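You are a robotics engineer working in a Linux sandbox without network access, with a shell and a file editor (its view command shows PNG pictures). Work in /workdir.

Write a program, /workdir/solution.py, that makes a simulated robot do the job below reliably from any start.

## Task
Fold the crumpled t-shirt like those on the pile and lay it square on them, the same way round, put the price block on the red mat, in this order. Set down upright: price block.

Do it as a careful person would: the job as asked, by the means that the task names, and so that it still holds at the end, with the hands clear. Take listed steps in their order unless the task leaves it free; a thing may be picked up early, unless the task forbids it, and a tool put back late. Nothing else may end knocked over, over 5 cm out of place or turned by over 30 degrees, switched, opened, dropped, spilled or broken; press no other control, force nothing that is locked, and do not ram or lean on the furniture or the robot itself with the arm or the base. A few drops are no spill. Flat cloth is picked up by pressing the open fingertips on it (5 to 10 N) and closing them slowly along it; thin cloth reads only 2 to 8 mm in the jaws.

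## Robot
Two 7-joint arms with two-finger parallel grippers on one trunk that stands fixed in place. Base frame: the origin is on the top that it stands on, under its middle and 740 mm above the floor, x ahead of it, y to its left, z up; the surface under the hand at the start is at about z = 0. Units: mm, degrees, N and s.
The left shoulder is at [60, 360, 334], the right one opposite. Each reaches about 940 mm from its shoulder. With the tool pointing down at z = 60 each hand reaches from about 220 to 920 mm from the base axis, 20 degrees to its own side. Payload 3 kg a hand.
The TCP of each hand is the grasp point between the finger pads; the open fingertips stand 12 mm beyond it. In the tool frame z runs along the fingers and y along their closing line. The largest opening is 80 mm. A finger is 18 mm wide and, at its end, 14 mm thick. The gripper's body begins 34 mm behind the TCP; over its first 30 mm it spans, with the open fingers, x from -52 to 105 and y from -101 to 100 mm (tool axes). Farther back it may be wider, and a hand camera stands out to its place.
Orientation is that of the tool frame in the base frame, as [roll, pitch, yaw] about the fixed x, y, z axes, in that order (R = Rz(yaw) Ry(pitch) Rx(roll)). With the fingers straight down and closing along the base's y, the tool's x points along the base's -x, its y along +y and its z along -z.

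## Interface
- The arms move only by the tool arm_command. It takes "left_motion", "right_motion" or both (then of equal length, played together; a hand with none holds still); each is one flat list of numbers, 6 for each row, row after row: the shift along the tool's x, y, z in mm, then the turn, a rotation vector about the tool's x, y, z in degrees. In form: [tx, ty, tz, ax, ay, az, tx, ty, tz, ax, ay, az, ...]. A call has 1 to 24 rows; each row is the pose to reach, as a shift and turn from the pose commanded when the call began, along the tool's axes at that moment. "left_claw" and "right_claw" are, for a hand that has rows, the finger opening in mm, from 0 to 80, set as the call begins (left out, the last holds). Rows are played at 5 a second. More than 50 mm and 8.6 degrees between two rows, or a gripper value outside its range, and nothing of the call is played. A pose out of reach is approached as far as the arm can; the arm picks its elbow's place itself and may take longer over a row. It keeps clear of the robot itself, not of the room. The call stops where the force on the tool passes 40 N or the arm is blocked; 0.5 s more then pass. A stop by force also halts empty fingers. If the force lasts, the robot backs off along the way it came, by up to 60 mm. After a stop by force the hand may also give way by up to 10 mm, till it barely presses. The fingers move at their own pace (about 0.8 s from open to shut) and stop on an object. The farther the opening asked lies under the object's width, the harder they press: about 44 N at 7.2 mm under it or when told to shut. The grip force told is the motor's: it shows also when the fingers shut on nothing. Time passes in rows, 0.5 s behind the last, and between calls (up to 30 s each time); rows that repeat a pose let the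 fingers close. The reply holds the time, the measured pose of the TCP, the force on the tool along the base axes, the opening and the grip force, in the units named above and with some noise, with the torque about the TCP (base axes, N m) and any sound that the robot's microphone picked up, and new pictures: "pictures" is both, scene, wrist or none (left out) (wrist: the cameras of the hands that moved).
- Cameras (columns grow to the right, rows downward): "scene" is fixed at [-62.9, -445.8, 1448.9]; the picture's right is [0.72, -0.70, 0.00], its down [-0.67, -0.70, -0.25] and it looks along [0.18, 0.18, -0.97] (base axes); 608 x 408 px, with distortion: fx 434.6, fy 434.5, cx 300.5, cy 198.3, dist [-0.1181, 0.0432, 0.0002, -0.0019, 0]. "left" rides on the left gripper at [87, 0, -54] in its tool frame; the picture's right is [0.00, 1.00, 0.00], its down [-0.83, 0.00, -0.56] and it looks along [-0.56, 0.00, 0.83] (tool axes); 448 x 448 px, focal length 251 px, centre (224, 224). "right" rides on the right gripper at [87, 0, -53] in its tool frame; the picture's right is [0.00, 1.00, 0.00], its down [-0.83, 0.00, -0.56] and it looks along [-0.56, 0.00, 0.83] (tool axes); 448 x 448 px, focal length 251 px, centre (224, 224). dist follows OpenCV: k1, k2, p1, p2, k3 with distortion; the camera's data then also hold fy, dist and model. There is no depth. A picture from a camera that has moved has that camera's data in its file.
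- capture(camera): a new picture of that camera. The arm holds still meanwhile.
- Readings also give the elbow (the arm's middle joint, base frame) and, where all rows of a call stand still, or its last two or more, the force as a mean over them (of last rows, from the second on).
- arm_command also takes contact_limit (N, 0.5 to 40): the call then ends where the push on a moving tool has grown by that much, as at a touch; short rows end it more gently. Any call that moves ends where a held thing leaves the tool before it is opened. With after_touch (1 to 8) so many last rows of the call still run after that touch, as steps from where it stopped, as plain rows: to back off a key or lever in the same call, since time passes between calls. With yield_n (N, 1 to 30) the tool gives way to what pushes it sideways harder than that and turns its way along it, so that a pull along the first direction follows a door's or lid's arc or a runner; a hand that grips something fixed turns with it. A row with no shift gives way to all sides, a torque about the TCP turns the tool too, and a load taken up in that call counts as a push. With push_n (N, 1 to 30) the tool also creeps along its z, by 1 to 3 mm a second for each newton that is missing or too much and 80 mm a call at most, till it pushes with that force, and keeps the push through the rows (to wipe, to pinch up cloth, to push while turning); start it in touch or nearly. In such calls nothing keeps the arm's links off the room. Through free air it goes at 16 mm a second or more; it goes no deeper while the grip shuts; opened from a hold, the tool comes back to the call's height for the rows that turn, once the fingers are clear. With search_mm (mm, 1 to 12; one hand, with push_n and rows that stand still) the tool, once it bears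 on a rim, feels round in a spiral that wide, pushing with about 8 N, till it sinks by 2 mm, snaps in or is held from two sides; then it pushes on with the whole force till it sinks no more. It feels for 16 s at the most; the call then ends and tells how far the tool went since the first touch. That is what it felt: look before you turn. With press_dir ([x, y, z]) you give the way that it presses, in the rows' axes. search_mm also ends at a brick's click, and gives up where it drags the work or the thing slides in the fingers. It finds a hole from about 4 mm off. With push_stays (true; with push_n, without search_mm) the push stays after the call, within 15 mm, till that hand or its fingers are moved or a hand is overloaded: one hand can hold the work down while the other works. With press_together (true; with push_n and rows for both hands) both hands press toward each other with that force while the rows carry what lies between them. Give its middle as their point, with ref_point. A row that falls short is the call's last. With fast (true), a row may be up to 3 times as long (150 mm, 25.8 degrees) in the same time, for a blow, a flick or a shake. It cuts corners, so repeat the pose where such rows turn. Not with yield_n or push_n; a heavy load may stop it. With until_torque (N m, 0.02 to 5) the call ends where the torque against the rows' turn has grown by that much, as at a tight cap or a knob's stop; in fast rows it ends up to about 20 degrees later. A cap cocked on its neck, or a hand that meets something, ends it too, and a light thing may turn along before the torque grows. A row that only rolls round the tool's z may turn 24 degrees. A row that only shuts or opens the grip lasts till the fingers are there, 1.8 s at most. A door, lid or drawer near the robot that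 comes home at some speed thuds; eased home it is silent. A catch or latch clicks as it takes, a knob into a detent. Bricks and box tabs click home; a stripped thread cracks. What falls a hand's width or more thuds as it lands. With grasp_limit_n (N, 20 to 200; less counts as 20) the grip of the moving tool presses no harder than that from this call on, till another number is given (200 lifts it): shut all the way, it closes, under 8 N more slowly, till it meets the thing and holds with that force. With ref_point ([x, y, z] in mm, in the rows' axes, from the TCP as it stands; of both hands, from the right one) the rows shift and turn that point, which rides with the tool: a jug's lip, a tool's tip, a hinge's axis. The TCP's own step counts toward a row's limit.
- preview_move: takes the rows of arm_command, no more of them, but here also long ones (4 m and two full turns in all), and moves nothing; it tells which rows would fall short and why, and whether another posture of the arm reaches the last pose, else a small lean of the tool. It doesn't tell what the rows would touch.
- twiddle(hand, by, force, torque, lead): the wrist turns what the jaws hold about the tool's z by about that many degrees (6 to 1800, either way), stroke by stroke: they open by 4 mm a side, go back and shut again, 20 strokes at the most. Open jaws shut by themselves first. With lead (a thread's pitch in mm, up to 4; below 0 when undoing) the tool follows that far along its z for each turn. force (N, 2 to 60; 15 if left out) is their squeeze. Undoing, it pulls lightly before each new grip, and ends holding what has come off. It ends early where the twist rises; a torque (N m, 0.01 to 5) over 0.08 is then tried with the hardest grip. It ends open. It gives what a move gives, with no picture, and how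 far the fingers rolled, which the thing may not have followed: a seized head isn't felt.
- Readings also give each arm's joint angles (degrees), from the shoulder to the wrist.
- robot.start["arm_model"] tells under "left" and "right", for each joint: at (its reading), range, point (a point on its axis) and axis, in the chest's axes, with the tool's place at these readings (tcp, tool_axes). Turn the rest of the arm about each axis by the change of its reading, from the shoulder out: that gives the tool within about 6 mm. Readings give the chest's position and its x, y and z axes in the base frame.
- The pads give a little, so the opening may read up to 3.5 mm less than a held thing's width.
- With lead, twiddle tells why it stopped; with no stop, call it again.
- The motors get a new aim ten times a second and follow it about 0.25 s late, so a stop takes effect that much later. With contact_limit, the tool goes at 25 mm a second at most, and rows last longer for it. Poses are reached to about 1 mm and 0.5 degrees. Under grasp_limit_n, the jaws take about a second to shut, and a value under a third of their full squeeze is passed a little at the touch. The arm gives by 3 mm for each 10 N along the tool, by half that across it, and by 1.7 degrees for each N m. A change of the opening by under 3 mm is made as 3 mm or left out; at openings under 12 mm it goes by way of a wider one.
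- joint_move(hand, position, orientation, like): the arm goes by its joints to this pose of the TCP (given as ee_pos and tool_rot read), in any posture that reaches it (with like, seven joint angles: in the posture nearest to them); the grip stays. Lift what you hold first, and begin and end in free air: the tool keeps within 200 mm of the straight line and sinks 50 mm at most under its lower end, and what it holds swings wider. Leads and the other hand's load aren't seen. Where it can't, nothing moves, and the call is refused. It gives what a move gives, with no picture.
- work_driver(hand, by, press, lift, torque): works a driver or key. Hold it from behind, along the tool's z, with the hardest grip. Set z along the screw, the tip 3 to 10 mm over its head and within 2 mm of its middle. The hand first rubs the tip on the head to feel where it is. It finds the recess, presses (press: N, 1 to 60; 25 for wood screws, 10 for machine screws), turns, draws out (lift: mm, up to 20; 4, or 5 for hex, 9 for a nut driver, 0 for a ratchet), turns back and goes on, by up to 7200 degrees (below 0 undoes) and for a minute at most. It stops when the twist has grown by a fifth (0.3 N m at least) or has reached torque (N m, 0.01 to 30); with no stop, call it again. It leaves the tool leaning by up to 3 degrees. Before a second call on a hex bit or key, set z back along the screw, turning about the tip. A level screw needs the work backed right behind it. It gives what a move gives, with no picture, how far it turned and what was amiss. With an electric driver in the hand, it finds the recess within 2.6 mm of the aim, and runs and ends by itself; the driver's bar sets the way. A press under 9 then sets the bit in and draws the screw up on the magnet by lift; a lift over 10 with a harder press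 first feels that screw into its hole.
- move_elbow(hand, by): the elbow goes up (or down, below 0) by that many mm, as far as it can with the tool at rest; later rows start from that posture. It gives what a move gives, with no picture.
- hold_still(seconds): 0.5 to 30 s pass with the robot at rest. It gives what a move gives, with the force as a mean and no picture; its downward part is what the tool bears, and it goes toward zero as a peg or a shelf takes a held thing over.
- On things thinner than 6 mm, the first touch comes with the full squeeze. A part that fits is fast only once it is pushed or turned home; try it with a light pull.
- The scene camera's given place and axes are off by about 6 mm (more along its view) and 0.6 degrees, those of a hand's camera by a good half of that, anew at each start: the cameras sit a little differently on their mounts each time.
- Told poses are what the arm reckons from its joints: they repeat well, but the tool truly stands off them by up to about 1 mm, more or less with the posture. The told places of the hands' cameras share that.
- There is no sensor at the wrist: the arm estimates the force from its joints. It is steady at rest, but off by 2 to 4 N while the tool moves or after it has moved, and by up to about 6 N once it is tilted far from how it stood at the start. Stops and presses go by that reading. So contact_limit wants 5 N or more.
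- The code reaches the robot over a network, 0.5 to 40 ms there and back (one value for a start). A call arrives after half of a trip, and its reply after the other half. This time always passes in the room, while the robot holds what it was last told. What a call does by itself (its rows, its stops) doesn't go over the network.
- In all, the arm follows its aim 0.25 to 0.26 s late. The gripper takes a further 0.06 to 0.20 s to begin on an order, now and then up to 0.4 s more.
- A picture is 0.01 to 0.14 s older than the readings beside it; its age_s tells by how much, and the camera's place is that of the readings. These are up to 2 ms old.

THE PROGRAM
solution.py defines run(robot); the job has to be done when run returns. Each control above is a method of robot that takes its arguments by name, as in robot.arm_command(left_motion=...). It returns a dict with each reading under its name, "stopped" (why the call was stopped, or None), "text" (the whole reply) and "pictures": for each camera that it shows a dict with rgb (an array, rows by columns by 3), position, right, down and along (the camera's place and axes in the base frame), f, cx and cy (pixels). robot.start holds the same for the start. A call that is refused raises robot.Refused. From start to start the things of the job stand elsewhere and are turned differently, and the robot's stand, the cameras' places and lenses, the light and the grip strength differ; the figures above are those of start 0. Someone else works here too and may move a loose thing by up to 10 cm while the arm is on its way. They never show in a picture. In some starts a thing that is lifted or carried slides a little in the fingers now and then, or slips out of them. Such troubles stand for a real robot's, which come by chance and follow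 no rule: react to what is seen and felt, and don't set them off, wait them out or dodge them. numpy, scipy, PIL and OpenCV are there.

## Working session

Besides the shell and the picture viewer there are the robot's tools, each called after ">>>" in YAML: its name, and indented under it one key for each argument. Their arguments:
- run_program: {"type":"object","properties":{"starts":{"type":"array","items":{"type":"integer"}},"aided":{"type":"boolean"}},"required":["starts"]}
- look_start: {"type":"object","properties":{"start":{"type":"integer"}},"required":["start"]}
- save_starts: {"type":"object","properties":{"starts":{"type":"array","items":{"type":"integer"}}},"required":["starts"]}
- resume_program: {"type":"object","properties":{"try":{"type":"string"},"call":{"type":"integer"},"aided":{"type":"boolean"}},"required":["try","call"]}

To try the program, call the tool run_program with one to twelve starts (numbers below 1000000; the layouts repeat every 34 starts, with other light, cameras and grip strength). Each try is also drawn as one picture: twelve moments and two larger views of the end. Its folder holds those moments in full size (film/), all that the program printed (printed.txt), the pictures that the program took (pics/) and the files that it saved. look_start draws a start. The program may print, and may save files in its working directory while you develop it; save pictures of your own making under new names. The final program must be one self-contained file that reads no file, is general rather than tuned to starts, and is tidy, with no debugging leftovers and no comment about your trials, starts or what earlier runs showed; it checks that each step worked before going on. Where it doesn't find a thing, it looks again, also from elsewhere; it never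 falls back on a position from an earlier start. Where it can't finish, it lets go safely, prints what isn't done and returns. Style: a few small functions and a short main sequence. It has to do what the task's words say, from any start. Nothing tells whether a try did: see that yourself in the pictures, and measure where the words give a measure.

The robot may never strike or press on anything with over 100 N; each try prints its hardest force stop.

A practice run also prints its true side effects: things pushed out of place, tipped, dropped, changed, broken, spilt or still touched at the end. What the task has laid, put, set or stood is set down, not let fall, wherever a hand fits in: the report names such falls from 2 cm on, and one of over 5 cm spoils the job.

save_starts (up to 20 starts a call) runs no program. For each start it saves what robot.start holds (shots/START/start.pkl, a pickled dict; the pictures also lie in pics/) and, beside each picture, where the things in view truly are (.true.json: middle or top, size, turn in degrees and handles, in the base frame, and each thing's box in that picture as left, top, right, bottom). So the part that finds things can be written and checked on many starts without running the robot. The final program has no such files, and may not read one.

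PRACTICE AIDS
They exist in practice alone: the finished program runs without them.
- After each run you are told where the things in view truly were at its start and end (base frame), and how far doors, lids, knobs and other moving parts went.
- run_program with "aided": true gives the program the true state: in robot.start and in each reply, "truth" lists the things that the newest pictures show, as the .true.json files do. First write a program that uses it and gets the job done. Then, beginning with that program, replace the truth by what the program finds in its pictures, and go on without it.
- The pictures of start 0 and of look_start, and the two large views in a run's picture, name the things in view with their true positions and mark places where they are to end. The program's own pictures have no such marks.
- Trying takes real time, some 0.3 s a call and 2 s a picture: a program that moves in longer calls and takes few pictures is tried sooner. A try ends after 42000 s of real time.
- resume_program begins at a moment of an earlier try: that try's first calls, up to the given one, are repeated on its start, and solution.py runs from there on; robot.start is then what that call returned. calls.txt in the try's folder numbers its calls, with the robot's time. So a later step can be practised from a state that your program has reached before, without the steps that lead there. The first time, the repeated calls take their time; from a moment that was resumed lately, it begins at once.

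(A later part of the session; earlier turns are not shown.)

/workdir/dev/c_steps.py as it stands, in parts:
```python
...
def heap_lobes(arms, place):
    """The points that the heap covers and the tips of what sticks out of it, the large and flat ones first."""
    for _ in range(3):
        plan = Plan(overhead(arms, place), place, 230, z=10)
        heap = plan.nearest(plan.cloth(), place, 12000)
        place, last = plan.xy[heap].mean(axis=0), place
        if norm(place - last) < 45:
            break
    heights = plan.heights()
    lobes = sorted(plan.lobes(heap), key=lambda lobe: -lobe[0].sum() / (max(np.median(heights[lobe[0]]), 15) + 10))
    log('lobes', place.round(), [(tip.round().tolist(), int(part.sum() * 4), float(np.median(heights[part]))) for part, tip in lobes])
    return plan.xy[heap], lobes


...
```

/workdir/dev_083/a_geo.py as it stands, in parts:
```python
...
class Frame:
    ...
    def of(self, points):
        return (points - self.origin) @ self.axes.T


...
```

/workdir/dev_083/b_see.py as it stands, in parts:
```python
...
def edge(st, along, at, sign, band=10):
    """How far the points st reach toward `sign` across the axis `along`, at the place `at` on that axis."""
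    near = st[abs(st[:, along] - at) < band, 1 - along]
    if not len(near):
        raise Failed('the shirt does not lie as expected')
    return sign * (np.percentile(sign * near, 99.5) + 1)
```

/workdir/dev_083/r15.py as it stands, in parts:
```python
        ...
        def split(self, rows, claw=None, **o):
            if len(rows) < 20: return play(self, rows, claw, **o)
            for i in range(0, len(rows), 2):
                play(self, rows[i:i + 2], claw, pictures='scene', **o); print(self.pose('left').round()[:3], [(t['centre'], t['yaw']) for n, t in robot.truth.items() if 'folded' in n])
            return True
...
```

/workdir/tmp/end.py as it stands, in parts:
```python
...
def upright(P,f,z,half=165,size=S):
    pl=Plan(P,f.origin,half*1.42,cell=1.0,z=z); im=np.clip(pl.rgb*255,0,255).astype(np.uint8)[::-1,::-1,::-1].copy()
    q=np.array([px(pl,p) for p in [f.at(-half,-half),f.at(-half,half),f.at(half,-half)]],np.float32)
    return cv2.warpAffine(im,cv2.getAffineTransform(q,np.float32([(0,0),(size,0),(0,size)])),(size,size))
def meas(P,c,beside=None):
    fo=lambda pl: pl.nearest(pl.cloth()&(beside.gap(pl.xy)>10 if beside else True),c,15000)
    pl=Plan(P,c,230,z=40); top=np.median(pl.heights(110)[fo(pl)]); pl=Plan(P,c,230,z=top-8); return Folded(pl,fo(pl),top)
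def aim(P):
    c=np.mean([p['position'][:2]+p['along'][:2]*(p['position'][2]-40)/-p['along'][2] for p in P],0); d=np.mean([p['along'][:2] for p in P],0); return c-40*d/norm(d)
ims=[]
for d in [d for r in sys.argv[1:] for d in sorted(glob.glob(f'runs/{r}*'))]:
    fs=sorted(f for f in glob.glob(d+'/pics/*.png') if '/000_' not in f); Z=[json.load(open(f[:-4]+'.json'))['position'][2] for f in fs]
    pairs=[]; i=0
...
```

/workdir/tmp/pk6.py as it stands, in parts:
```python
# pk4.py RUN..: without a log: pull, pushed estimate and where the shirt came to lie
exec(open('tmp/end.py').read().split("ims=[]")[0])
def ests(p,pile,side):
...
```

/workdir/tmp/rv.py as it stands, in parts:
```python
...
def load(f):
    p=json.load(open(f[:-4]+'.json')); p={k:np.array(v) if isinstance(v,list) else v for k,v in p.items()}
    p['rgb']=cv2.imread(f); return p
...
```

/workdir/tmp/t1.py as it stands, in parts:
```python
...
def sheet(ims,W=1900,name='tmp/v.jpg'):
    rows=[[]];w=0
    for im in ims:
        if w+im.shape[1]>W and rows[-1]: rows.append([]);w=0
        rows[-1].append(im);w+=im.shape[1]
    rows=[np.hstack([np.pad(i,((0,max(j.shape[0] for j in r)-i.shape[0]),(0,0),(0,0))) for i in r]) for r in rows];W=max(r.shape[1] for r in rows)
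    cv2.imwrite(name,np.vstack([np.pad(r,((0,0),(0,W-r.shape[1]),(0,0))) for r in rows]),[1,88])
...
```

View /workdir/tmp/end084.jpg

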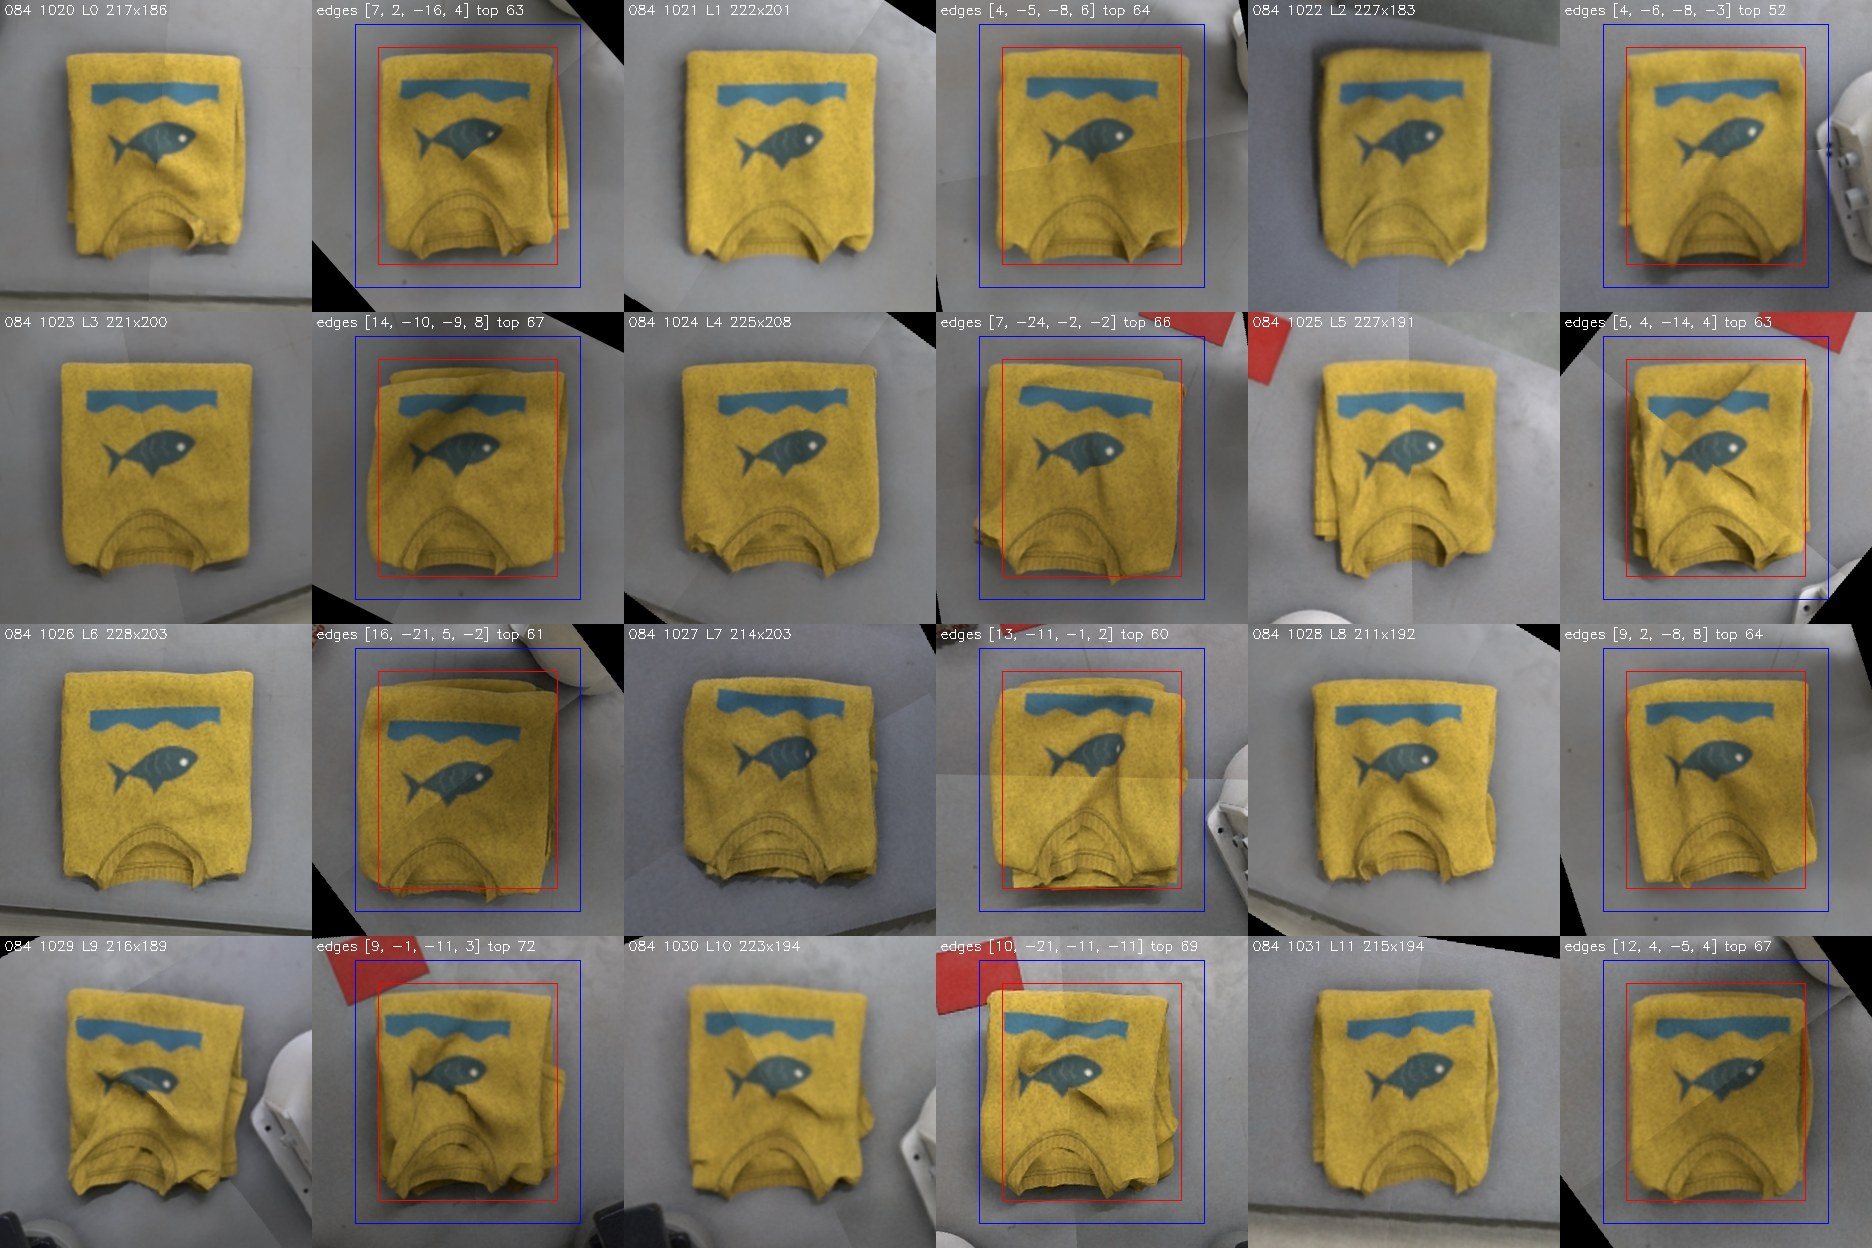

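```bash
cd /workdir && cat > tmp/peep.py <<'E'
# peep.py RUN..: size of the top shirt against the pile's, and what sticks out at its sides
exec(open('tmp/end.py').read().split("ims=[]")[0])
ims=[]
for d in [d for r in sys.argv[1:] for d in sorted(glob.glob(f'runs/{r}*'))]:
    fs=sorted(f for f in glob.glob(d+'/pics/*.png') if '/000_' not in f); Z=[json.load(open(f[:-4]+'.json'))['position'][2] for f in fs]
    pairs=[]; i=0
    while i<len(fs)-1:
        if fs[i][-9:]==fs[i+1][-9:] and 385<Z[i]<425 and 385<Z[i+1]<425: pairs.append([load(f) for f in fs[i:i+2]]); i+=1
        i+=1
    try:
        pile=meas(pairs[0],aim(pairs[0]))
        for P in pairs[1:-1]:
            if norm(aim(P)-pile.origin)<110: pile=meas(P,pile.origin)
        pk=meas(pairs[-2],aim(pairs[-2]),pile); whole=meas(pairs[-1],pile.origin)
    except Exception as e: continue
    out=[]
    for f in (pk,whole):
        st=f.of(f.points); o=[]
        for side in (1,-1):
            S_=np.arange(-84,73,6); r=np.array([side*edge(st,0,s,side,4) for s in S_]); k=np.polyfit(S_,r,1)
            keep=r-np.polyval(k,S_)<3; k=np.polyfit(S_[keep],r[keep],1); o.append(round((r-np.polyval(k,S_)).max()))
        out.append(o)
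    print(d[5:],'pile',pile.size.round(),'packet',pk.size.round(),'stack',whole.size.round(),'sticks out',out)
    if d[-4:] in ('1029','1030'): ims.append(upright(pairs[-1],whole,whole.top-8,140,700))
if ims: sheet(ims,1400)
E
timeout 550 python3 tmp/peep.py 084
```

```text
084_start1020 pile [225. 185.] packet [217. 186.] stack [215. 197.] sticks out [[2, 2], [2, 3]]
084_start1021 pile [225. 185.] packet [222. 202.] stack [224. 204.] sticks out [[1, 1], [2, 2]]
084_start1022 pile [229. 185.] packet [228. 183.] stack [226. 196.] sticks out [[1, 2], [1, 3]]
084_start1023 pile [224. 184.] packet [222. 201.] stack [221. 210.] sticks out [[1, 1], [2, 2]]
084_start1024 pile [229. 190.] packet [226. 208.] stack [228. 213.] sticks out [[1, 2], [1, 2]]
084_start1025 pile [224. 187.] packet [227. 192.] stack [223. 193.] sticks out [[1, 1], [3, 1]]
084_start1026 pile [225. 190.] packet [229. 203.] stack [233. 212.] sticks out [[1, 2], [1, 4]]
084_start1027 pile [226. 186.] packet [215. 204.] stack [223. 208.] sticks out [[2, 2], [6, 2]]
084_start1028 pile [224. 186.] packet [211. 192.] stack [218. 195.] sticks out [[2, 1], [3, 1]]
084_start1029 pile [224. 183.] packet [217. 189.] stack [216. 199.] sticks out [[7, 2], [11, 1]]
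084_start1030 pile [226. 186.] packet [224. 195.] stack [215. 208.] sticks out [[13, 1], [5, 2]]
084_start1031 pile [225. 184.] packet [215. 195.] stack [222. 193.] sticks out [[5, 1], [5, 2]]
```

View /workdir/tmp/v.jpg

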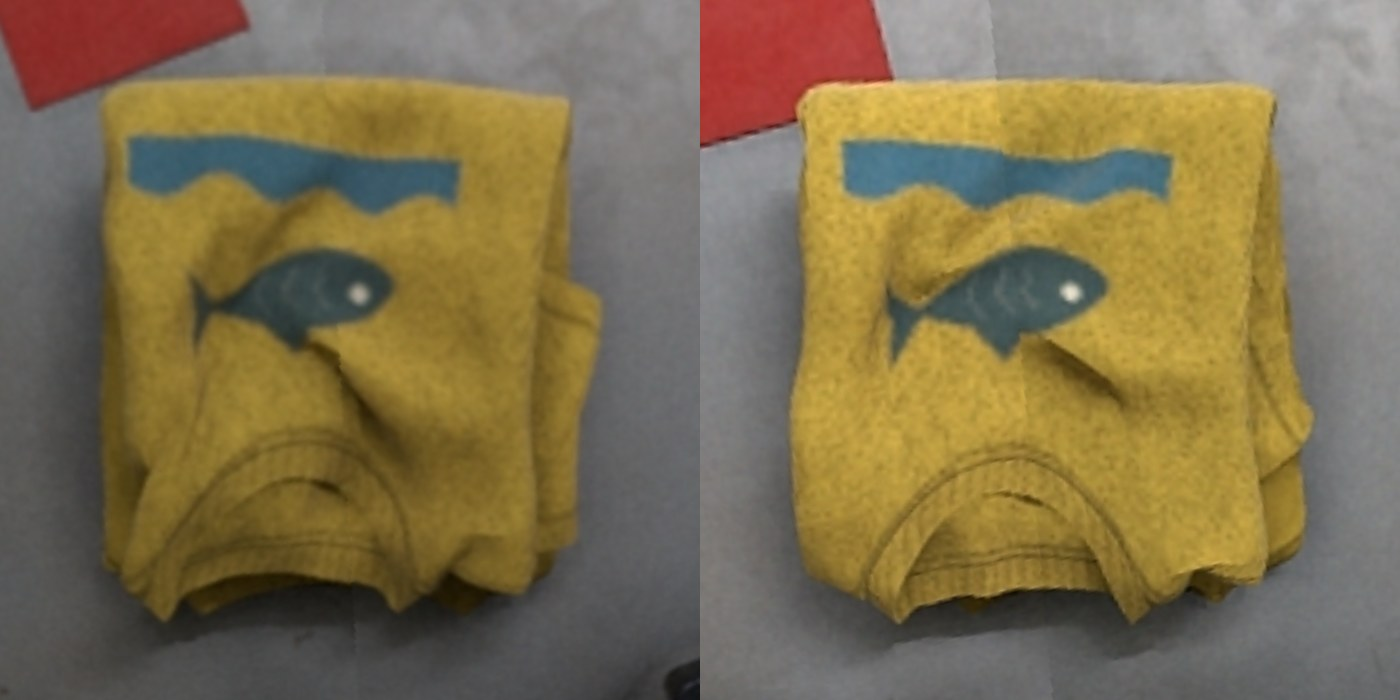

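```bash
cd /workdir && cat tmp/a3.py; timeout 500 python3 tmp/a3.py 084_start1029 084_start1030 | tail; sed -n 1,60p dev/a_geo.py
```

```text
# a3.py run_start..: every two-hand look, without a log
exec(open('tmp/t1.py').read().split("if __name__")[0])
ims=[]
for r in sys.argv[1:]:
    fs=sorted(f for f in glob.glob('runs/'+r+'/pics/*.png') if '/000_' not in f)[4:]
    for a,b in zip(fs,fs[1:]):
        if 'left' in a and 'right' in b and int(b.split('/')[-1][:3])==int(a.split('/')[-1][:3])+1:
            P=[load(a),load(b)]
            if 430<P[0]['position'][2]<500:
                pl=Plan(P,np.array([220,-50]),(270,300),cell=1.6,z=5); im=show(pl); cv2.putText(im,r[-3:]+' '+a.split('/')[-1][:3],(2,12),0,.45,(255,255,255),1); ims.append(im)
sheet(ims,1900)
"""Fold the crumpled t-shirt, lay it on the pile, and put the price block on the red mat.

A station holds a pose for one hand or both. A hand's pose is (x, y, z, yaw, lean x, lean y): yaw is the heading that its
camera looks toward, the jaws close across it, and the fingers lean from straight down by so many degrees toward x and y.
"""
import re
from contextlib import suppress
from itertools import permutations, product

import cv2
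import numpy as np
from numpy.linalg import norm
from scipy import ndimage
from scipy.optimize import least_squares
from scipy.spatial.transform import Rotation

HANDS = ('left', 'right')
SIDE = {'left': 1, 'right': -1}
SHOULDER = {hand: np.array([60.0, 360.0 * SIDE[hand]]) for hand in HANDS}
POLE = np.zeros(2)      # the camera pole on the robot's trunk
TIP = 12                # mm from the TCP to the fingertips
CLOTH = 1.2             # the least opening that shut jaws show with cloth in them
UPPER, FORE = 326.6, 392.8          # lengths of the upper arm and the forearm
KINKS = (14.6, 12.1)                # how far each of them is cranked, in degrees
# The joint angles to keep within; the second keeps the elbows from reaching far behind the robot.
JOINTS = np.array([(-150, 150), (-52, 90), (-1, 1), (60, 164), (-1, 1), (-20, 170), (-200, 110)]).T
# Balls that enclose a hand, in its tool frame, and the radii of these and of the balls on the wrist and forearm.
HAND = np.array([(0, -68, -67), (0, 68, -67), (82, 0, -60), (0, 0, -67), (0, 0, -135), (0, 0, -215)])
RADII = np.array([40, 40, 35, 42, 52, 62, 62, 55, 58, 66, 80])
# The rim of the gripper's body, where it begins behind the fingers.
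BODY = np.array([(x, y, -34) for x in (-45, 0, 45) for y in (-101, -50, 0, 50, 101)] + [(105, y, -34) for y in (-25, 25)])
AHEAD = 675                         # no part of an arm goes farther ahead than this,
ROOM = {'behind': -255}             # nor farther back than this, unless the table itself does
GAP = -166                          # the middle of the gap between the pole and the right arm's foot
TABLE = (740, 1040)                 # the table's depth, and how far to the side it is used
PADS = np.array([0, 31.5, 104.9])           # the finger pads' place before a rightly mounted hand camera
FINGER_ROW = 284        # the hand's own fingers fill a wrist picture from this row on
# The feet of the pole and of the arms, as circles.
FEET = [((0, 0), 50)] + [((x, y * side), radius) for x, y, radius in ((60, 360, 73), (60, 435, 18), (-20, 360, 84)) for side in (1, -1)]
# Colours, as lowest hue, highest hue and least saturation.
YELLOW, PRINT, WOOD, RED = (36, 65, 0.42), (150, 215, 0.2), (14, 35, 0.22), (345, 372, 0.4)
BLOCK, MAT = (60, 30, 34), (110, 75, 3)     # length, width and height
FLAT = np.array([437, 322])                 # the flat shirt with its collar, without its sleeves
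STRIP = 425                                 # the length of the shirt with both sides folded in
# Directions to tow the folded shirt in, counted from its collar; how ill it keeps its shape in each;
# and how far to the left of its middle its drag then acts.
PULLS = (-180, -152, -140, -120, -87, -70, 0, 70, 87, 120, 135, 152, 180)
HARM = (20, 0, 9, 25, 25, 110, 300, 110, 45, 45, 5, 0, 20)
DRAG = (1, 9, 11, 2, -2, -2, 0, 2, 2, 0, -5, -3, 1)
RIM = np.array([p for p in product(np.linspace(-0.5, 0.5, 9), repeat=2) if max(map(abs, p)) == 0.5])


class Failed(Exception):
    """A step did not work."""


# ---------------------------------------------------------------- geometry

def first(option):
    return option[0]
```

View /workdir/tmp/v.jpg

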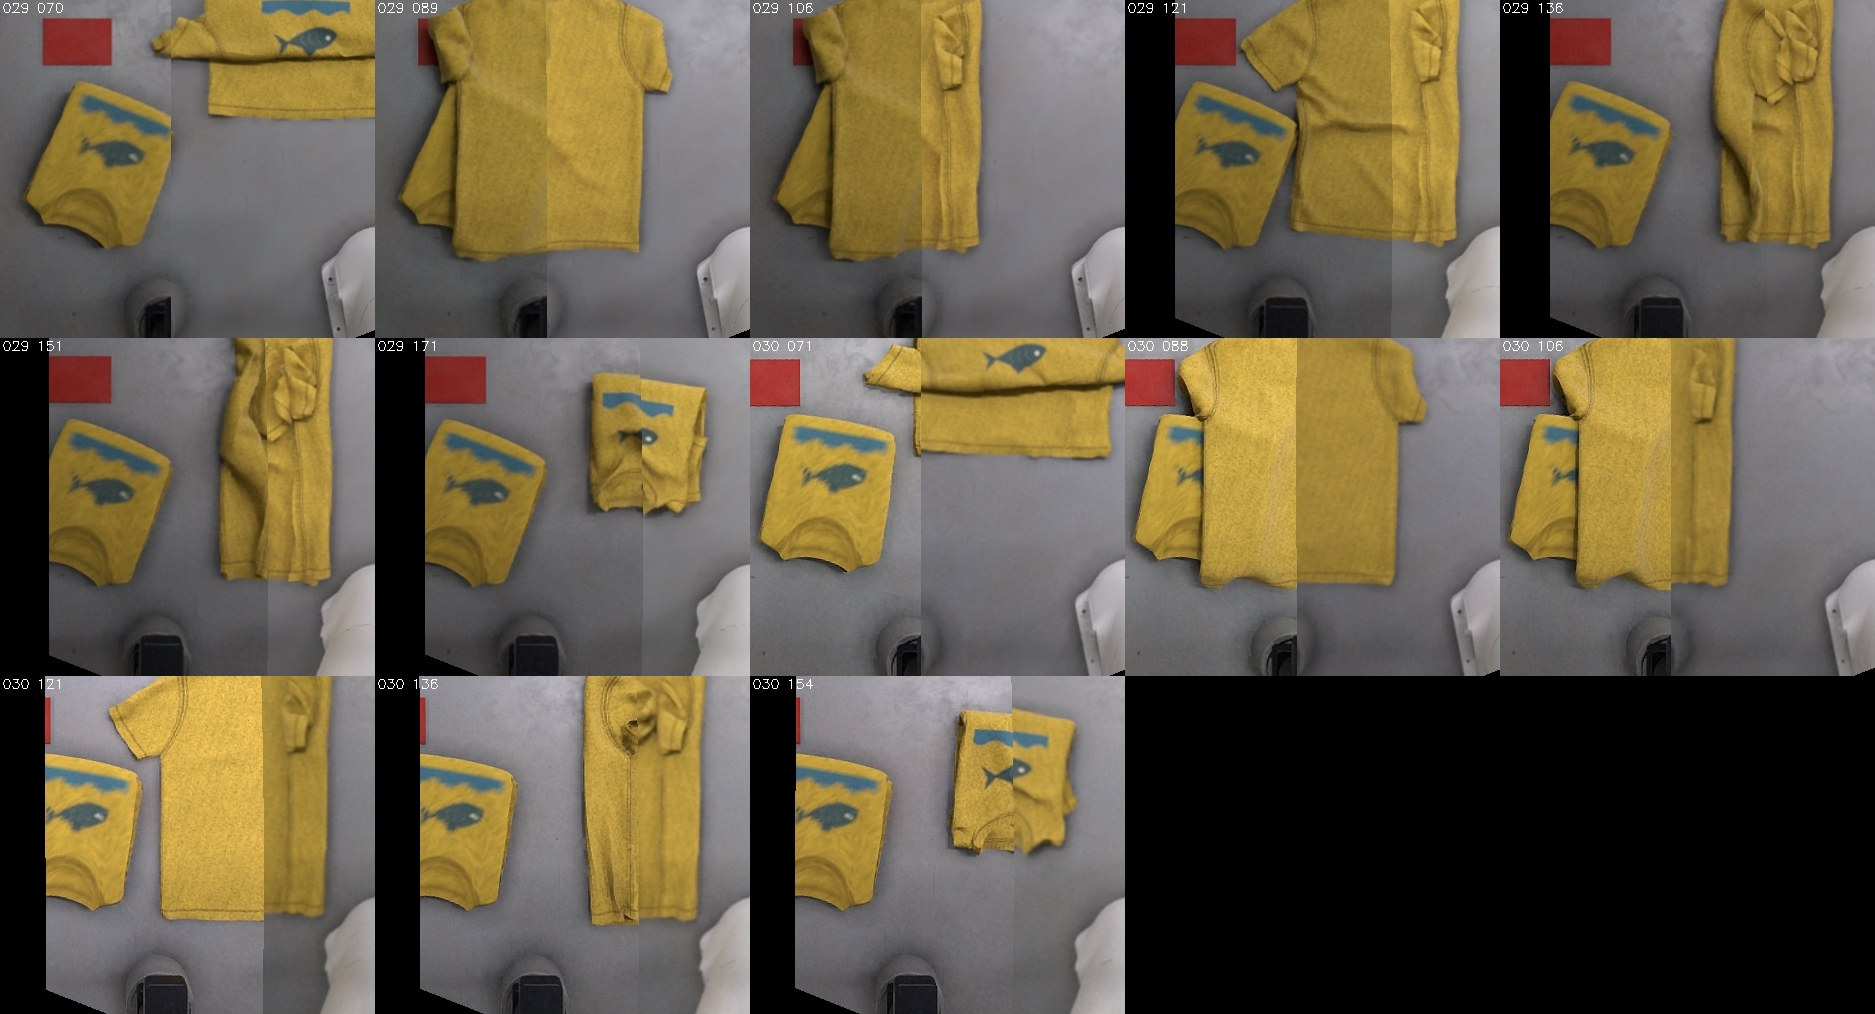

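```bash
cd /workdir && timeout 500 python3 tmp/a3.py 082_start360 083_start367 | tail; ls runs | grep -E "start(20|54|88|122|156|190|224|258|292|326|360|394|428|462|496|564|27|61|95|129|163|197|231|265|299|333|367|401|435|469|503|571)$" | tr '\n' ' '
```

```text
028_start20 028_start27 042_start27 043_start27 045_start27 046_start61 049_start95 050_start129 053_start122 053_start129 054_start156 062_start197 063_start224 063_start231 064_start265 066_start299 067_start299 068_start299 069_start299 072_start401 073_start435 077_start469 081_start503 082_start360 083_start367 
```

View /workdir/tmp/v.jpg

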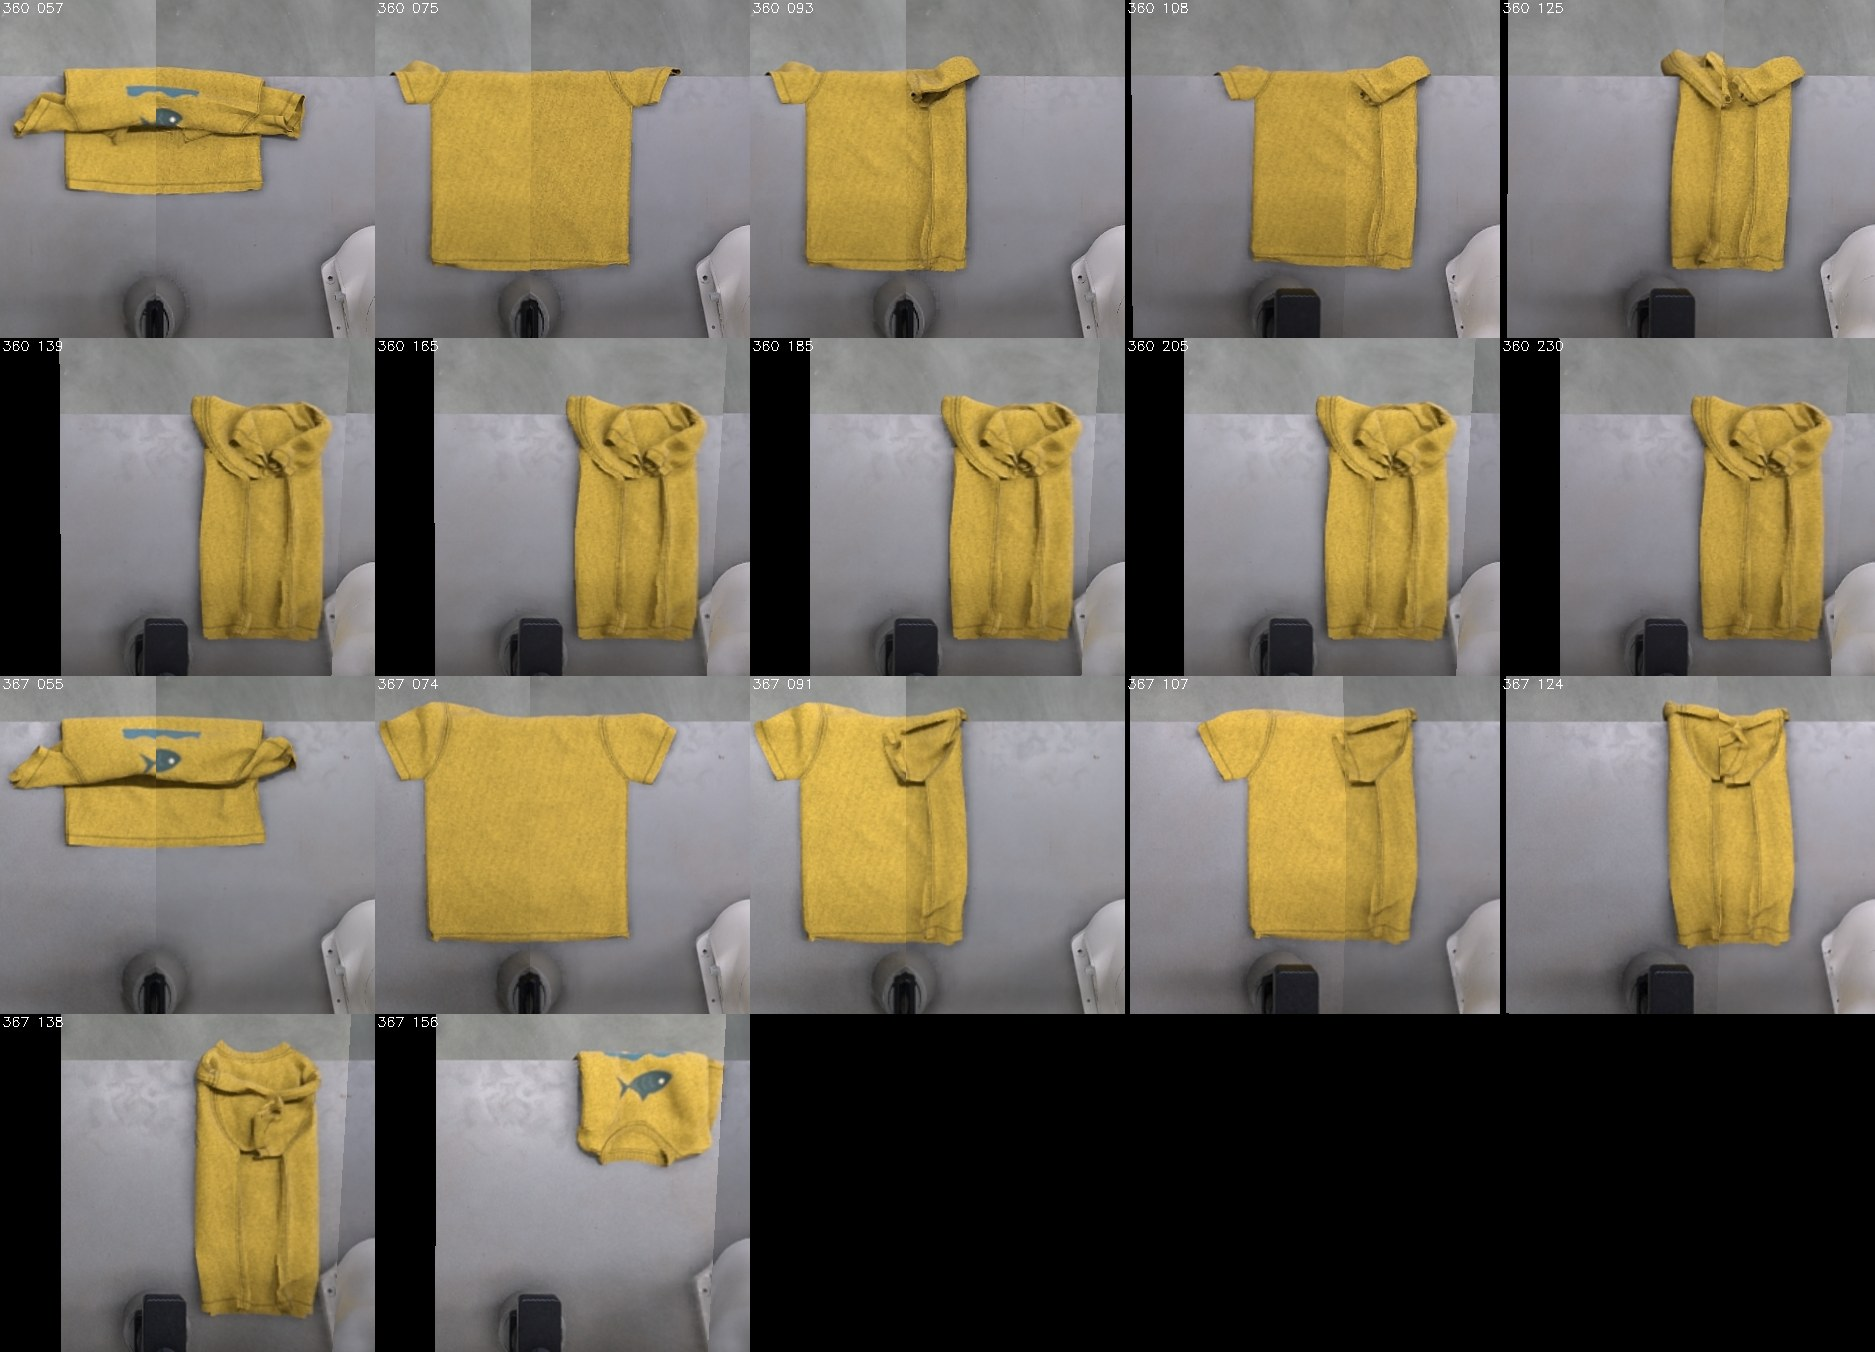

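```bash
cd /workdir && sed -n 60,408p dev/a_geo.py
```

```text
    return option[0]


def way(angle):
    return np.array([np.cos(np.radians(angle)), np.sin(np.radians(angle))])


def heading(vector):
    return np.degrees(np.arctan2(vector[1], vector[0]))


def wrap(angle):
    return (angle + 180) % 360 - 180


class Frame:
    """Axes on the table: s runs toward the heading `angle`, t to the left of it."""

    def __init__(self, origin, angle):
        self.origin, self.angle = np.array(origin, float), angle
        self.axes = np.array([way(angle), way(angle + 90)])

    def at(self, s, t=0.0):
        return self.origin + np.array([s, t]) @ self.axes

    def of(self, points):
        return (points - self.origin) @ self.axes.T


def route(start, goal, bend=None, count=8):
    """Frames from one frame to another, on a curve that leans toward the place `bend`."""
    bend = (start.origin + goal.origin) / 2 if bend is None else bend
    return [Frame((1 - k) ** 2 * start.origin + 2 * k * (1 - k) * bend + k ** 2 * goal.origin,
                  start.angle + k * wrap(goal.angle - start.angle)) for k in np.linspace(0, 1, count)]


def cramp(places, least):
    """How much nearer than `least` these places for a hand are to the pole or an arm's foot."""
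    return np.maximum(least - norm(np.array(places)[:, None] - [POLE, *SHOULDER.values()], axis=2), 0).sum()


def rotation(pose):
    upright = Rotation.from_euler('xz', pose[..., [3, 3]] * [0, 1] + 180, degrees=True)
    return Rotation.from_rotvec(pose[..., [5, 4, 4]] * [1, -1, 0], degrees=True) * upright


def shifted(station, by):
    return {hand: pose + np.r_[by, 0, 0, 0] for hand, pose in station.items()}


def raised(station, by):
    return shifted(station, (0, 0, by))


def backed(pose, by):
    """The pose drawn back along the fingers."""
    return pose - np.r_[rotation(pose).apply([0, 0, by]), 0, 0, 0]


def apart(a, b):
    """How far two poses are apart, counted in steps of 12 mm or 4 degrees."""
    return max(norm(a[:3] - b[:3]) / 12, np.degrees((rotation(a).inv() * rotation(b)).magnitude()) / 4)


def wrist_turn(hand, xy, yaw):
    """The yaw equal to `yaw` that lies nearest the middle of the wrist's range at xy."""
    middle = heading(xy - SHOULDER[hand]) - 45 * SIDE[hand]
    return middle + wrap(yaw - middle)


def ring(point, centre, least, most=np.inf):
    """The nearest place to `point` that is between least and most from `centre`."""
    distance = norm(point - centre) + 1e-9
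    return centre + (point - centre) * np.clip(distance, least, most) / distance


def skeleton(hand, poses):
    """For each pose, roughly: the joint angles with the elbow straight up, and the middles of the arm's balls."""
    tool, shoulder = rotation(poses).as_matrix(), np.r_[SHOULDER[hand], 334]
    balls = poses[:, None, :3] + HAND @ tool.transpose(0, 2, 1)
    top = poses[:, :3] - 207 * tool[:, :, 2] - shoulder
    turn = heading(top.T)
    pitch = heading([-tool[:, 2, 2], (tool[:, :2, 2].T * way(turn)).sum(axis=0)])
    wrist = np.array([norm(top[:, :2], axis=1), top[:, 2]]) - 88 * way(pitch)
    reach = np.clip(norm(wrist, axis=0), 100, 715)
    lift = heading(wrist) + np.degrees(np.arccos((UPPER ** 2 + reach ** 2 - FORE ** 2) / (2 * UPPER * reach)))
    bend = np.degrees(np.arccos((reach ** 2 - UPPER ** 2 - FORE ** 2) / (2 * UPPER * FORE))) + sum(KINKS) + reach - norm(wrist, axis=0)
    tilt, elbow = 90 - KINKS[0] - lift, UPPER * way(lift)
    arm = []
    for part, inward in ((0, 0), (0.05, 70), (0.3, 35), (0.6, 0), (1, 0)):
        out, up = wrist + part * (elbow - wrist)
        arm.append(shoulder + np.r_[out * way(turn) + inward * way(turn - 90 * SIDE[hand]), [up]].T)
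    joints = [-SIDE[hand] * turn, tilt, 0 * turn, bend, 0 * turn, 180 - pitch - tilt - bend, SIDE[hand] * (poses[:, 3] - turn)]
    return np.transpose(joints), np.hstack([balls, np.stack(arm, axis=1)])


def faults(poses, pile=None):
    """For rows of poses: how far, in mm, the arms would pass each of their limits or cut into each other or what is round them."""
    parts, bodies = [], []
    for hand, rows in poses.items():
        joints, balls = skeleton(hand, np.atleast_2d(rows))
        parts += [2.5 * abs(joints - np.clip(joints, *JOINTS)), 3 * (RADII + 15 - balls[..., 2]), 3 * (RADII + balls[..., 0] - AHEAD),
                  RADII - balls[..., 0] + ROOM['behind'], RADII + 35 - norm(balls[..., :2] - POLE, axis=-1)]
        parts += [np.minimum(RADII + (80 if owner == hand else 94) - norm(balls[..., :2] - foot, axis=-1), 430 - balls[..., 2])
                  for owner, foot in SHOULDER.items()]
        if pile:
            parts.append(3 * (RADII + 10 - norm(np.maximum([pile.gap(balls[..., :2]), balls[..., 2] - pile.top - 9], 0), axis=0)))
        bodies.append(balls)
    if len(bodies) == 2:
        parts.append((RADII[:, None] + RADII + 35 - norm(bodies[0][:, :, None] - bodies[1][:, None], axis=-1)).max(axis=2))
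    return np.maximum(np.hstack(parts), 0)


def strain(poses, pile=None):
    return norm(faults(poses, pile), axis=1).max()


def eased(stations, level=0, pile=None, steady=1):
    """The stations with the hands leaned as little and as evenly as frees them of strain.

    At the first `level` stations no lean along a closing line is added, so that both fingertips still reach the table.
    The more `steady`, the less the lean across that line changes; such a change twists the cloth in the jaws.
    """
    plain = np.array([list(station.values()) for station in stations])
    axes = np.stack([way(plain[..., 3] + quarter) for quarter in (0, 90)])
    axes[1, :, :level] = 0

    def posed(leans):
        added = np.einsum('...sha,axsh->...shx', leans, axes)
        return plain + np.concatenate([np.zeros(added.shape[:-1] + (4,)), added], axis=-1)

    def misfits(rows):
        leans = rows.reshape(len(rows), len(plain), -1, 2)
        poses = posed(leans).reshape(-1, *plain.shape[1:])
        parts = faults(dict(zip(stations[0], poses.transpose(1, 0, 2))), pile), leans * [0.5, 1.2], np.diff(leans, axis=1) * [steady, 1]
        return np.hstack([part.reshape(len(rows), -1) for part in parts])

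    size = 2 * plain[..., 0].size
    best = least_squares(lambda x: misfits(x[None])[0], np.zeros(size), lambda x: (misfits(x + np.eye(size)) - misfits(x[None])).T,
                         bounds=(-42, 42), x_scale=10, ftol=0.003, max_nfev=15).x
    return [dict(zip(stations[0], poses)) for poses in posed(best.reshape(len(plain), -1, 2))]


def leaned(station):
    return eased([station])[0]


def divided(stations, step):
    """Rows through the stations (each a pose for every hand), at most `step` mm and 8 degrees apart."""
    rows = []
    for a, b in zip(stations, stations[1:]):
        count = max(max(norm(b[h][:3] - a[h][:3]) / step, norm(b[h][3:] - a[h][3:]) / 7.5, 1) for h in b)
        count = int(np.ceil(count))
        rows += [{h: a[h] + (b[h] - a[h]) * i / count for h in b} for i in range(1, count + 1)]
    return rows


def swing(hand, start, goal):
    """Poses on the way that a hand takes round its shoulder when the arm goes by its joints."""
    ends = [pose[:2] - SHOULDER[hand] for pose in (start, goal)]
    poses = np.linspace(start, goal, 16)
    poses[:, :2] = SHOULDER[hand] + (np.linspace(*map(norm, ends), 16) * way(np.linspace(*map(heading, ends), 16))).T
    return poses


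def stops(hand, start, goal):
    """The poses that take a hand to the goal. An arc that is wide, or bulges toward a wall ahead, is cut into smaller ones."""
    arc = swing(hand, start, goal)
    fronts = (skeleton(hand, arc)[1][..., 0] + RADII).max(axis=1)
    bulge = fronts - max(fronts[0], fronts[-1], AHEAD - 50)
    if bulge.max() < 12 and norm(arc[8, :2] - (start[:2] + goal[:2]) / 2) < 180 or norm(start[:2] - goal[:2]) < 120:
        return [goal]
    middle = leaned({hand: arc[8] - [max(bulge[8], 0), 0, 0, 0, 0, 0]})[hand]
    return stops(hand, start, middle) + stops(hand, middle, goal)


def rest(hand):
    return np.array([330, 640 * SIDE[hand], 480, -90 * SIDE[hand], 0, 15 * SIDE[hand]], float)


def over(station, by=100):
    """The station raised, its hands drawn away from each other, from the pole and from the other arm's foot."""
    station = raised(station, by)
    middle, spread = np.mean([pose[:2] for pose in station.values()], axis=0), 100 * (len(station) - 1)
    for _, (hand, pose) in product(range(3), station.items()):
        pose[:2] = ring(ring(ring(pose[:2], middle, spread), SHOULDER[hand] * [1, -1], 300), POLE, 215)
    return leaned(station)


# ---------------------------------------------------------------- the arms

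class Arms:
    def __init__(self, robot):
        self.robot, self.reading, self.claws = robot, robot.start, {}
        self.mounts = {hand: mount_error(robot.start['pictures'][hand]) for hand in HANDS}

    def shots(self, hands=HANDS):
        """A picture from each of the hands, with its camera's place put right."""
        pictures = [self.robot.capture(camera=hand)['pictures'][hand] for hand in hands]
        return [{**p, 'position': p['position'] + self.mounts[hand] @ np.array([p['right'], p['down'], p['along']])}
                for hand, p in zip(hands, pictures)]

    def pose(self, hand):
        turn = Rotation.from_euler('xyz', self.reading[hand + '_tool_rot'], degrees=True)
        fingers = turn.apply([0, 0, 1])
        lean = way(heading(fingers)) * np.degrees(np.arccos(np.clip(-fingers[2], -1, 1)))
        upright = Rotation.from_rotvec([-lean[1], lean[0], 0], degrees=True) * turn
        place = np.array(self.reading[hand + '_ee_pos'], float)
        return np.r_[place, wrist_turn(hand, place[:2], heading(upright.apply([-1, 0, 0]))), lean]

    def poses(self, hands=HANDS):
        return {hand: self.pose(hand) for hand in hands}

    def opening(self, hand):
        return self.reading[hand + '_opening']

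    def shut(self):
        return [hand for hand in HANDS if self.claws.get(hand + '_claw') == 0]

    def holds(self, hand):
        return hand in self.shut() and self.opening(hand) >= CLOTH

    def motions(self, rows):
        """The rows as arm_command takes them: shifts and turns along the tools' present axes."""
        result = {}
        for hand, now in self.poses(rows[0]).items():
            back = rotation(now).inv()
            shifts = back.apply([row[hand][:3] - now[:3] for row in rows])
            turns = np.array([(back * rotation(row[hand])).as_rotvec(degrees=True) for row in rows])
            for last, turn in zip(turns, turns[1:]):
                if norm(turn - last) > 180:
                    turn -= 360 * turn / norm(turn)
            result[hand + '_motion'] = np.hstack([shifts, turns]).ravel().tolist()
        return result

    def shortfall(self, stations):
        """How far the arms would fall short of the stations, in mm or in thirds of a degree."""
        some = [stations[i] for i in np.unique(np.linspace(0, len(stations) - 1, 24).round().astype(int))]
        text = self.robot.preview_move(**self.motions(some))['text']
        misses = [max(float(mm), 3 * float(turn), 1) for mm, turn in re.findall(r'short by ([\d.]+) mm and ([\d.]+)', text)]
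        return max(misses, default=np.inf) if 'short' in text else 0

    def play(self, rows, claw=None, **options):
        """Play the rows; tell whether the hands got to the last one."""
        claws = {} if claw is None else {
            hand + '_claw': float(min(width, 80)) for hand, width in zip(rows[0], np.broadcast_to(claw, len(rows[0])))}
        self.claws.update(claws)
        for start in range(0, len(rows), 24):
            part = rows[start:start + 24]
            self.reading = self.robot.arm_command(**self.motions(part), **claws, **options)
            if self.reading['stopped'] or any(apart(self.pose(h), pose) > 1 for h, pose in part[-1].items()):
                return False
        return True

    def move(self, stations, step=45, **options):
        if not self.play(divided([self.poses(stations[0])] + stations, step), **options):
            raise Failed('an arm did not get there: %s' % (self.reading['stopped'] or 'out of reach'))

    def travel(self, goal):
        """Take the hands to the goal one at a time, by their joints. One that has no goal, or is in the way, goes to rest."""
        goal = {hand: goal.get(hand, rest(hand)) for hand in HANDS}
        orders = [[(a, a_to), (b, b_to), (b, goal[b]), (a, goal[a])] for a, b in permutations(HANDS)
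                  for a_to, b_to in ((goal[a], goal[b]), (rest(a), goal[b]), (rest(a), rest(b)))]
        for order in sorted(orders, key=self.crowding):
            with suppress(self.robot.Refused):
                if all(self.reach(hand, pose) for hand, pose in order):
                    return
        raise Failed('there is no free way for the arms')

    def draw_in(self):
        """Bring a hand that is far out in toward its shoulder, so that it sweeps no wide arc."""
        for hand, pose in self.poses().items():
            if norm(pose[:2] - SHOULDER[hand]) > 480:
                with suppress(self.robot.Refused):
                    self.reach(hand, np.r_[ring(pose[:2], SHOULDER[hand], 0, 430), max(pose[2], 400), pose[3], 0, 0])

    def crowding(self, order):
        now, total = self.poses(), 0
        for hand, pose in order:
            if abs(pose - now[hand]).max() > 3:
                legs = [now[hand], *stops(hand, now[hand], pose)]
                arc = np.vstack([swing(hand, *leg) for leg in zip(legs, legs[1:])])
                total += 5 + strain({**{h: np.tile(p, (len(arc), 1)) for h, p in now.items()}, hand: arc})
            now[hand] = pose
        return total

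    def reach(self, hand, pose):
        """Go to the pose by the joints; tell whether the hand got there."""
        for stop in stops(hand, self.pose(hand), pose):
            if abs(stop - self.pose(hand)).max() > 3:
                self.reading = self.robot.joint_move(
                    hand=hand, position=stop[:3].tolist(), orientation=rotation(stop).as_euler('xyz', degrees=True).tolist(),
                    like=skeleton(hand, stop[None])[0][0].tolist())
                if 'force' in (self.reading['stopped'] or ''):
                    raise Failed('the %s arm has met something' % hand)
        return abs(pose - self.pose(hand)).max() < 8

    def jaws(self, hands, width, **options):
        self.play([self.poses(hands)], claw=width, **options)

    def let_go(self):
        """Lower what a hand still holds until it touches, open the jaws and lift the hands."""
        holding = list(filter(self.holds, HANDS))
        for z, options in ((140, {}), (20, {'contact_limit': 8})) if holding else ():
            now = self.poses(holding)
            low = leaned({hand: np.r_[pose[:2], min(pose[2], z), pose[3:]] for hand, pose in now.items()})
            self.play(divided([now, low], 30), **options)
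        low = {hand: pose for hand, pose in self.poses().items() if pose[2] < 200}
        if low:
            self.play([raised(low, 3)] * 4 + [raised(low, 35)], claw=[self.opening(hand) + 20 for hand in low])
            self.play(divided([self.poses(low), over(low)], 35), claw=80)
        self.jaws(HANDS, 80)

    def start_on(self, ways):
        """Hover over the start of the easiest of the ways that the arms can follow, and return its stations."""
        least, best = 8.5, None
        for _, stations in sorted(ways, key=first)[:6]:
            with suppress(Failed):
                self.travel(over(stations[0]))
                short = self.shortfall(stations + [over(stations[-1])])
                if short == 0:
                    return stations
                if short < least:
                    least, best = short, stations
        if best is None:
            raise Failed('the arms cannot reach there')
        self.travel(over(best[0]))
        return best


def ways_along(tracks, pile, level=1, steady=1, most=70):
    """The ways to share out tracks among the hands; each is a measure of its effort and a list of stations.

    A track is a list of (x, y, z, closing direction, lean toward it). At its first `level` points both fingertips touch down.
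    No way strains the arms more than `most`.
    """
    options = []
    for hands, flips in product(permutations(HANDS, len(tracks)), product((90, -90), repeat=len(tracks))):
        yaws = [wrist_turn(h, t[0][:2], t[0][3] + flip) - t[0][3] for h, t, flip in zip(hands, tracks, flips)]
        stations = eased([{h: np.r_[p[:3], p[3] + yaw, p[4] * way(p[3])] for h, p, yaw in zip(hands, points, yaws)}
                          for points in zip(*tracks)], level, pile, steady)
        rows = divided([over(stations[0])] + stations + [over(stations[-1])], 30)
        rows = {hand: np.array([row[hand] for row in rows]) for hand in hands}
        worst = strain(rows, pile)
        effort = worst + sum(norm(stations[0][h][4:]) + norm(rows[h][:, 4:], axis=1).max()
                             + 0.04 * norm(rows[h][0, :2] - SHOULDER[h]) for h in hands) / 2
        options.append((effort, worst, stations))
    log('  ways', [(list(o[2][0])[0][0], round(o[0]), round(o[1])) for o in sorted(options, key=first)[:3]], why(min(options, key=first)[2], pile))
    return [(effort, stations) for effort, worst, stations in options if worst < most]
```

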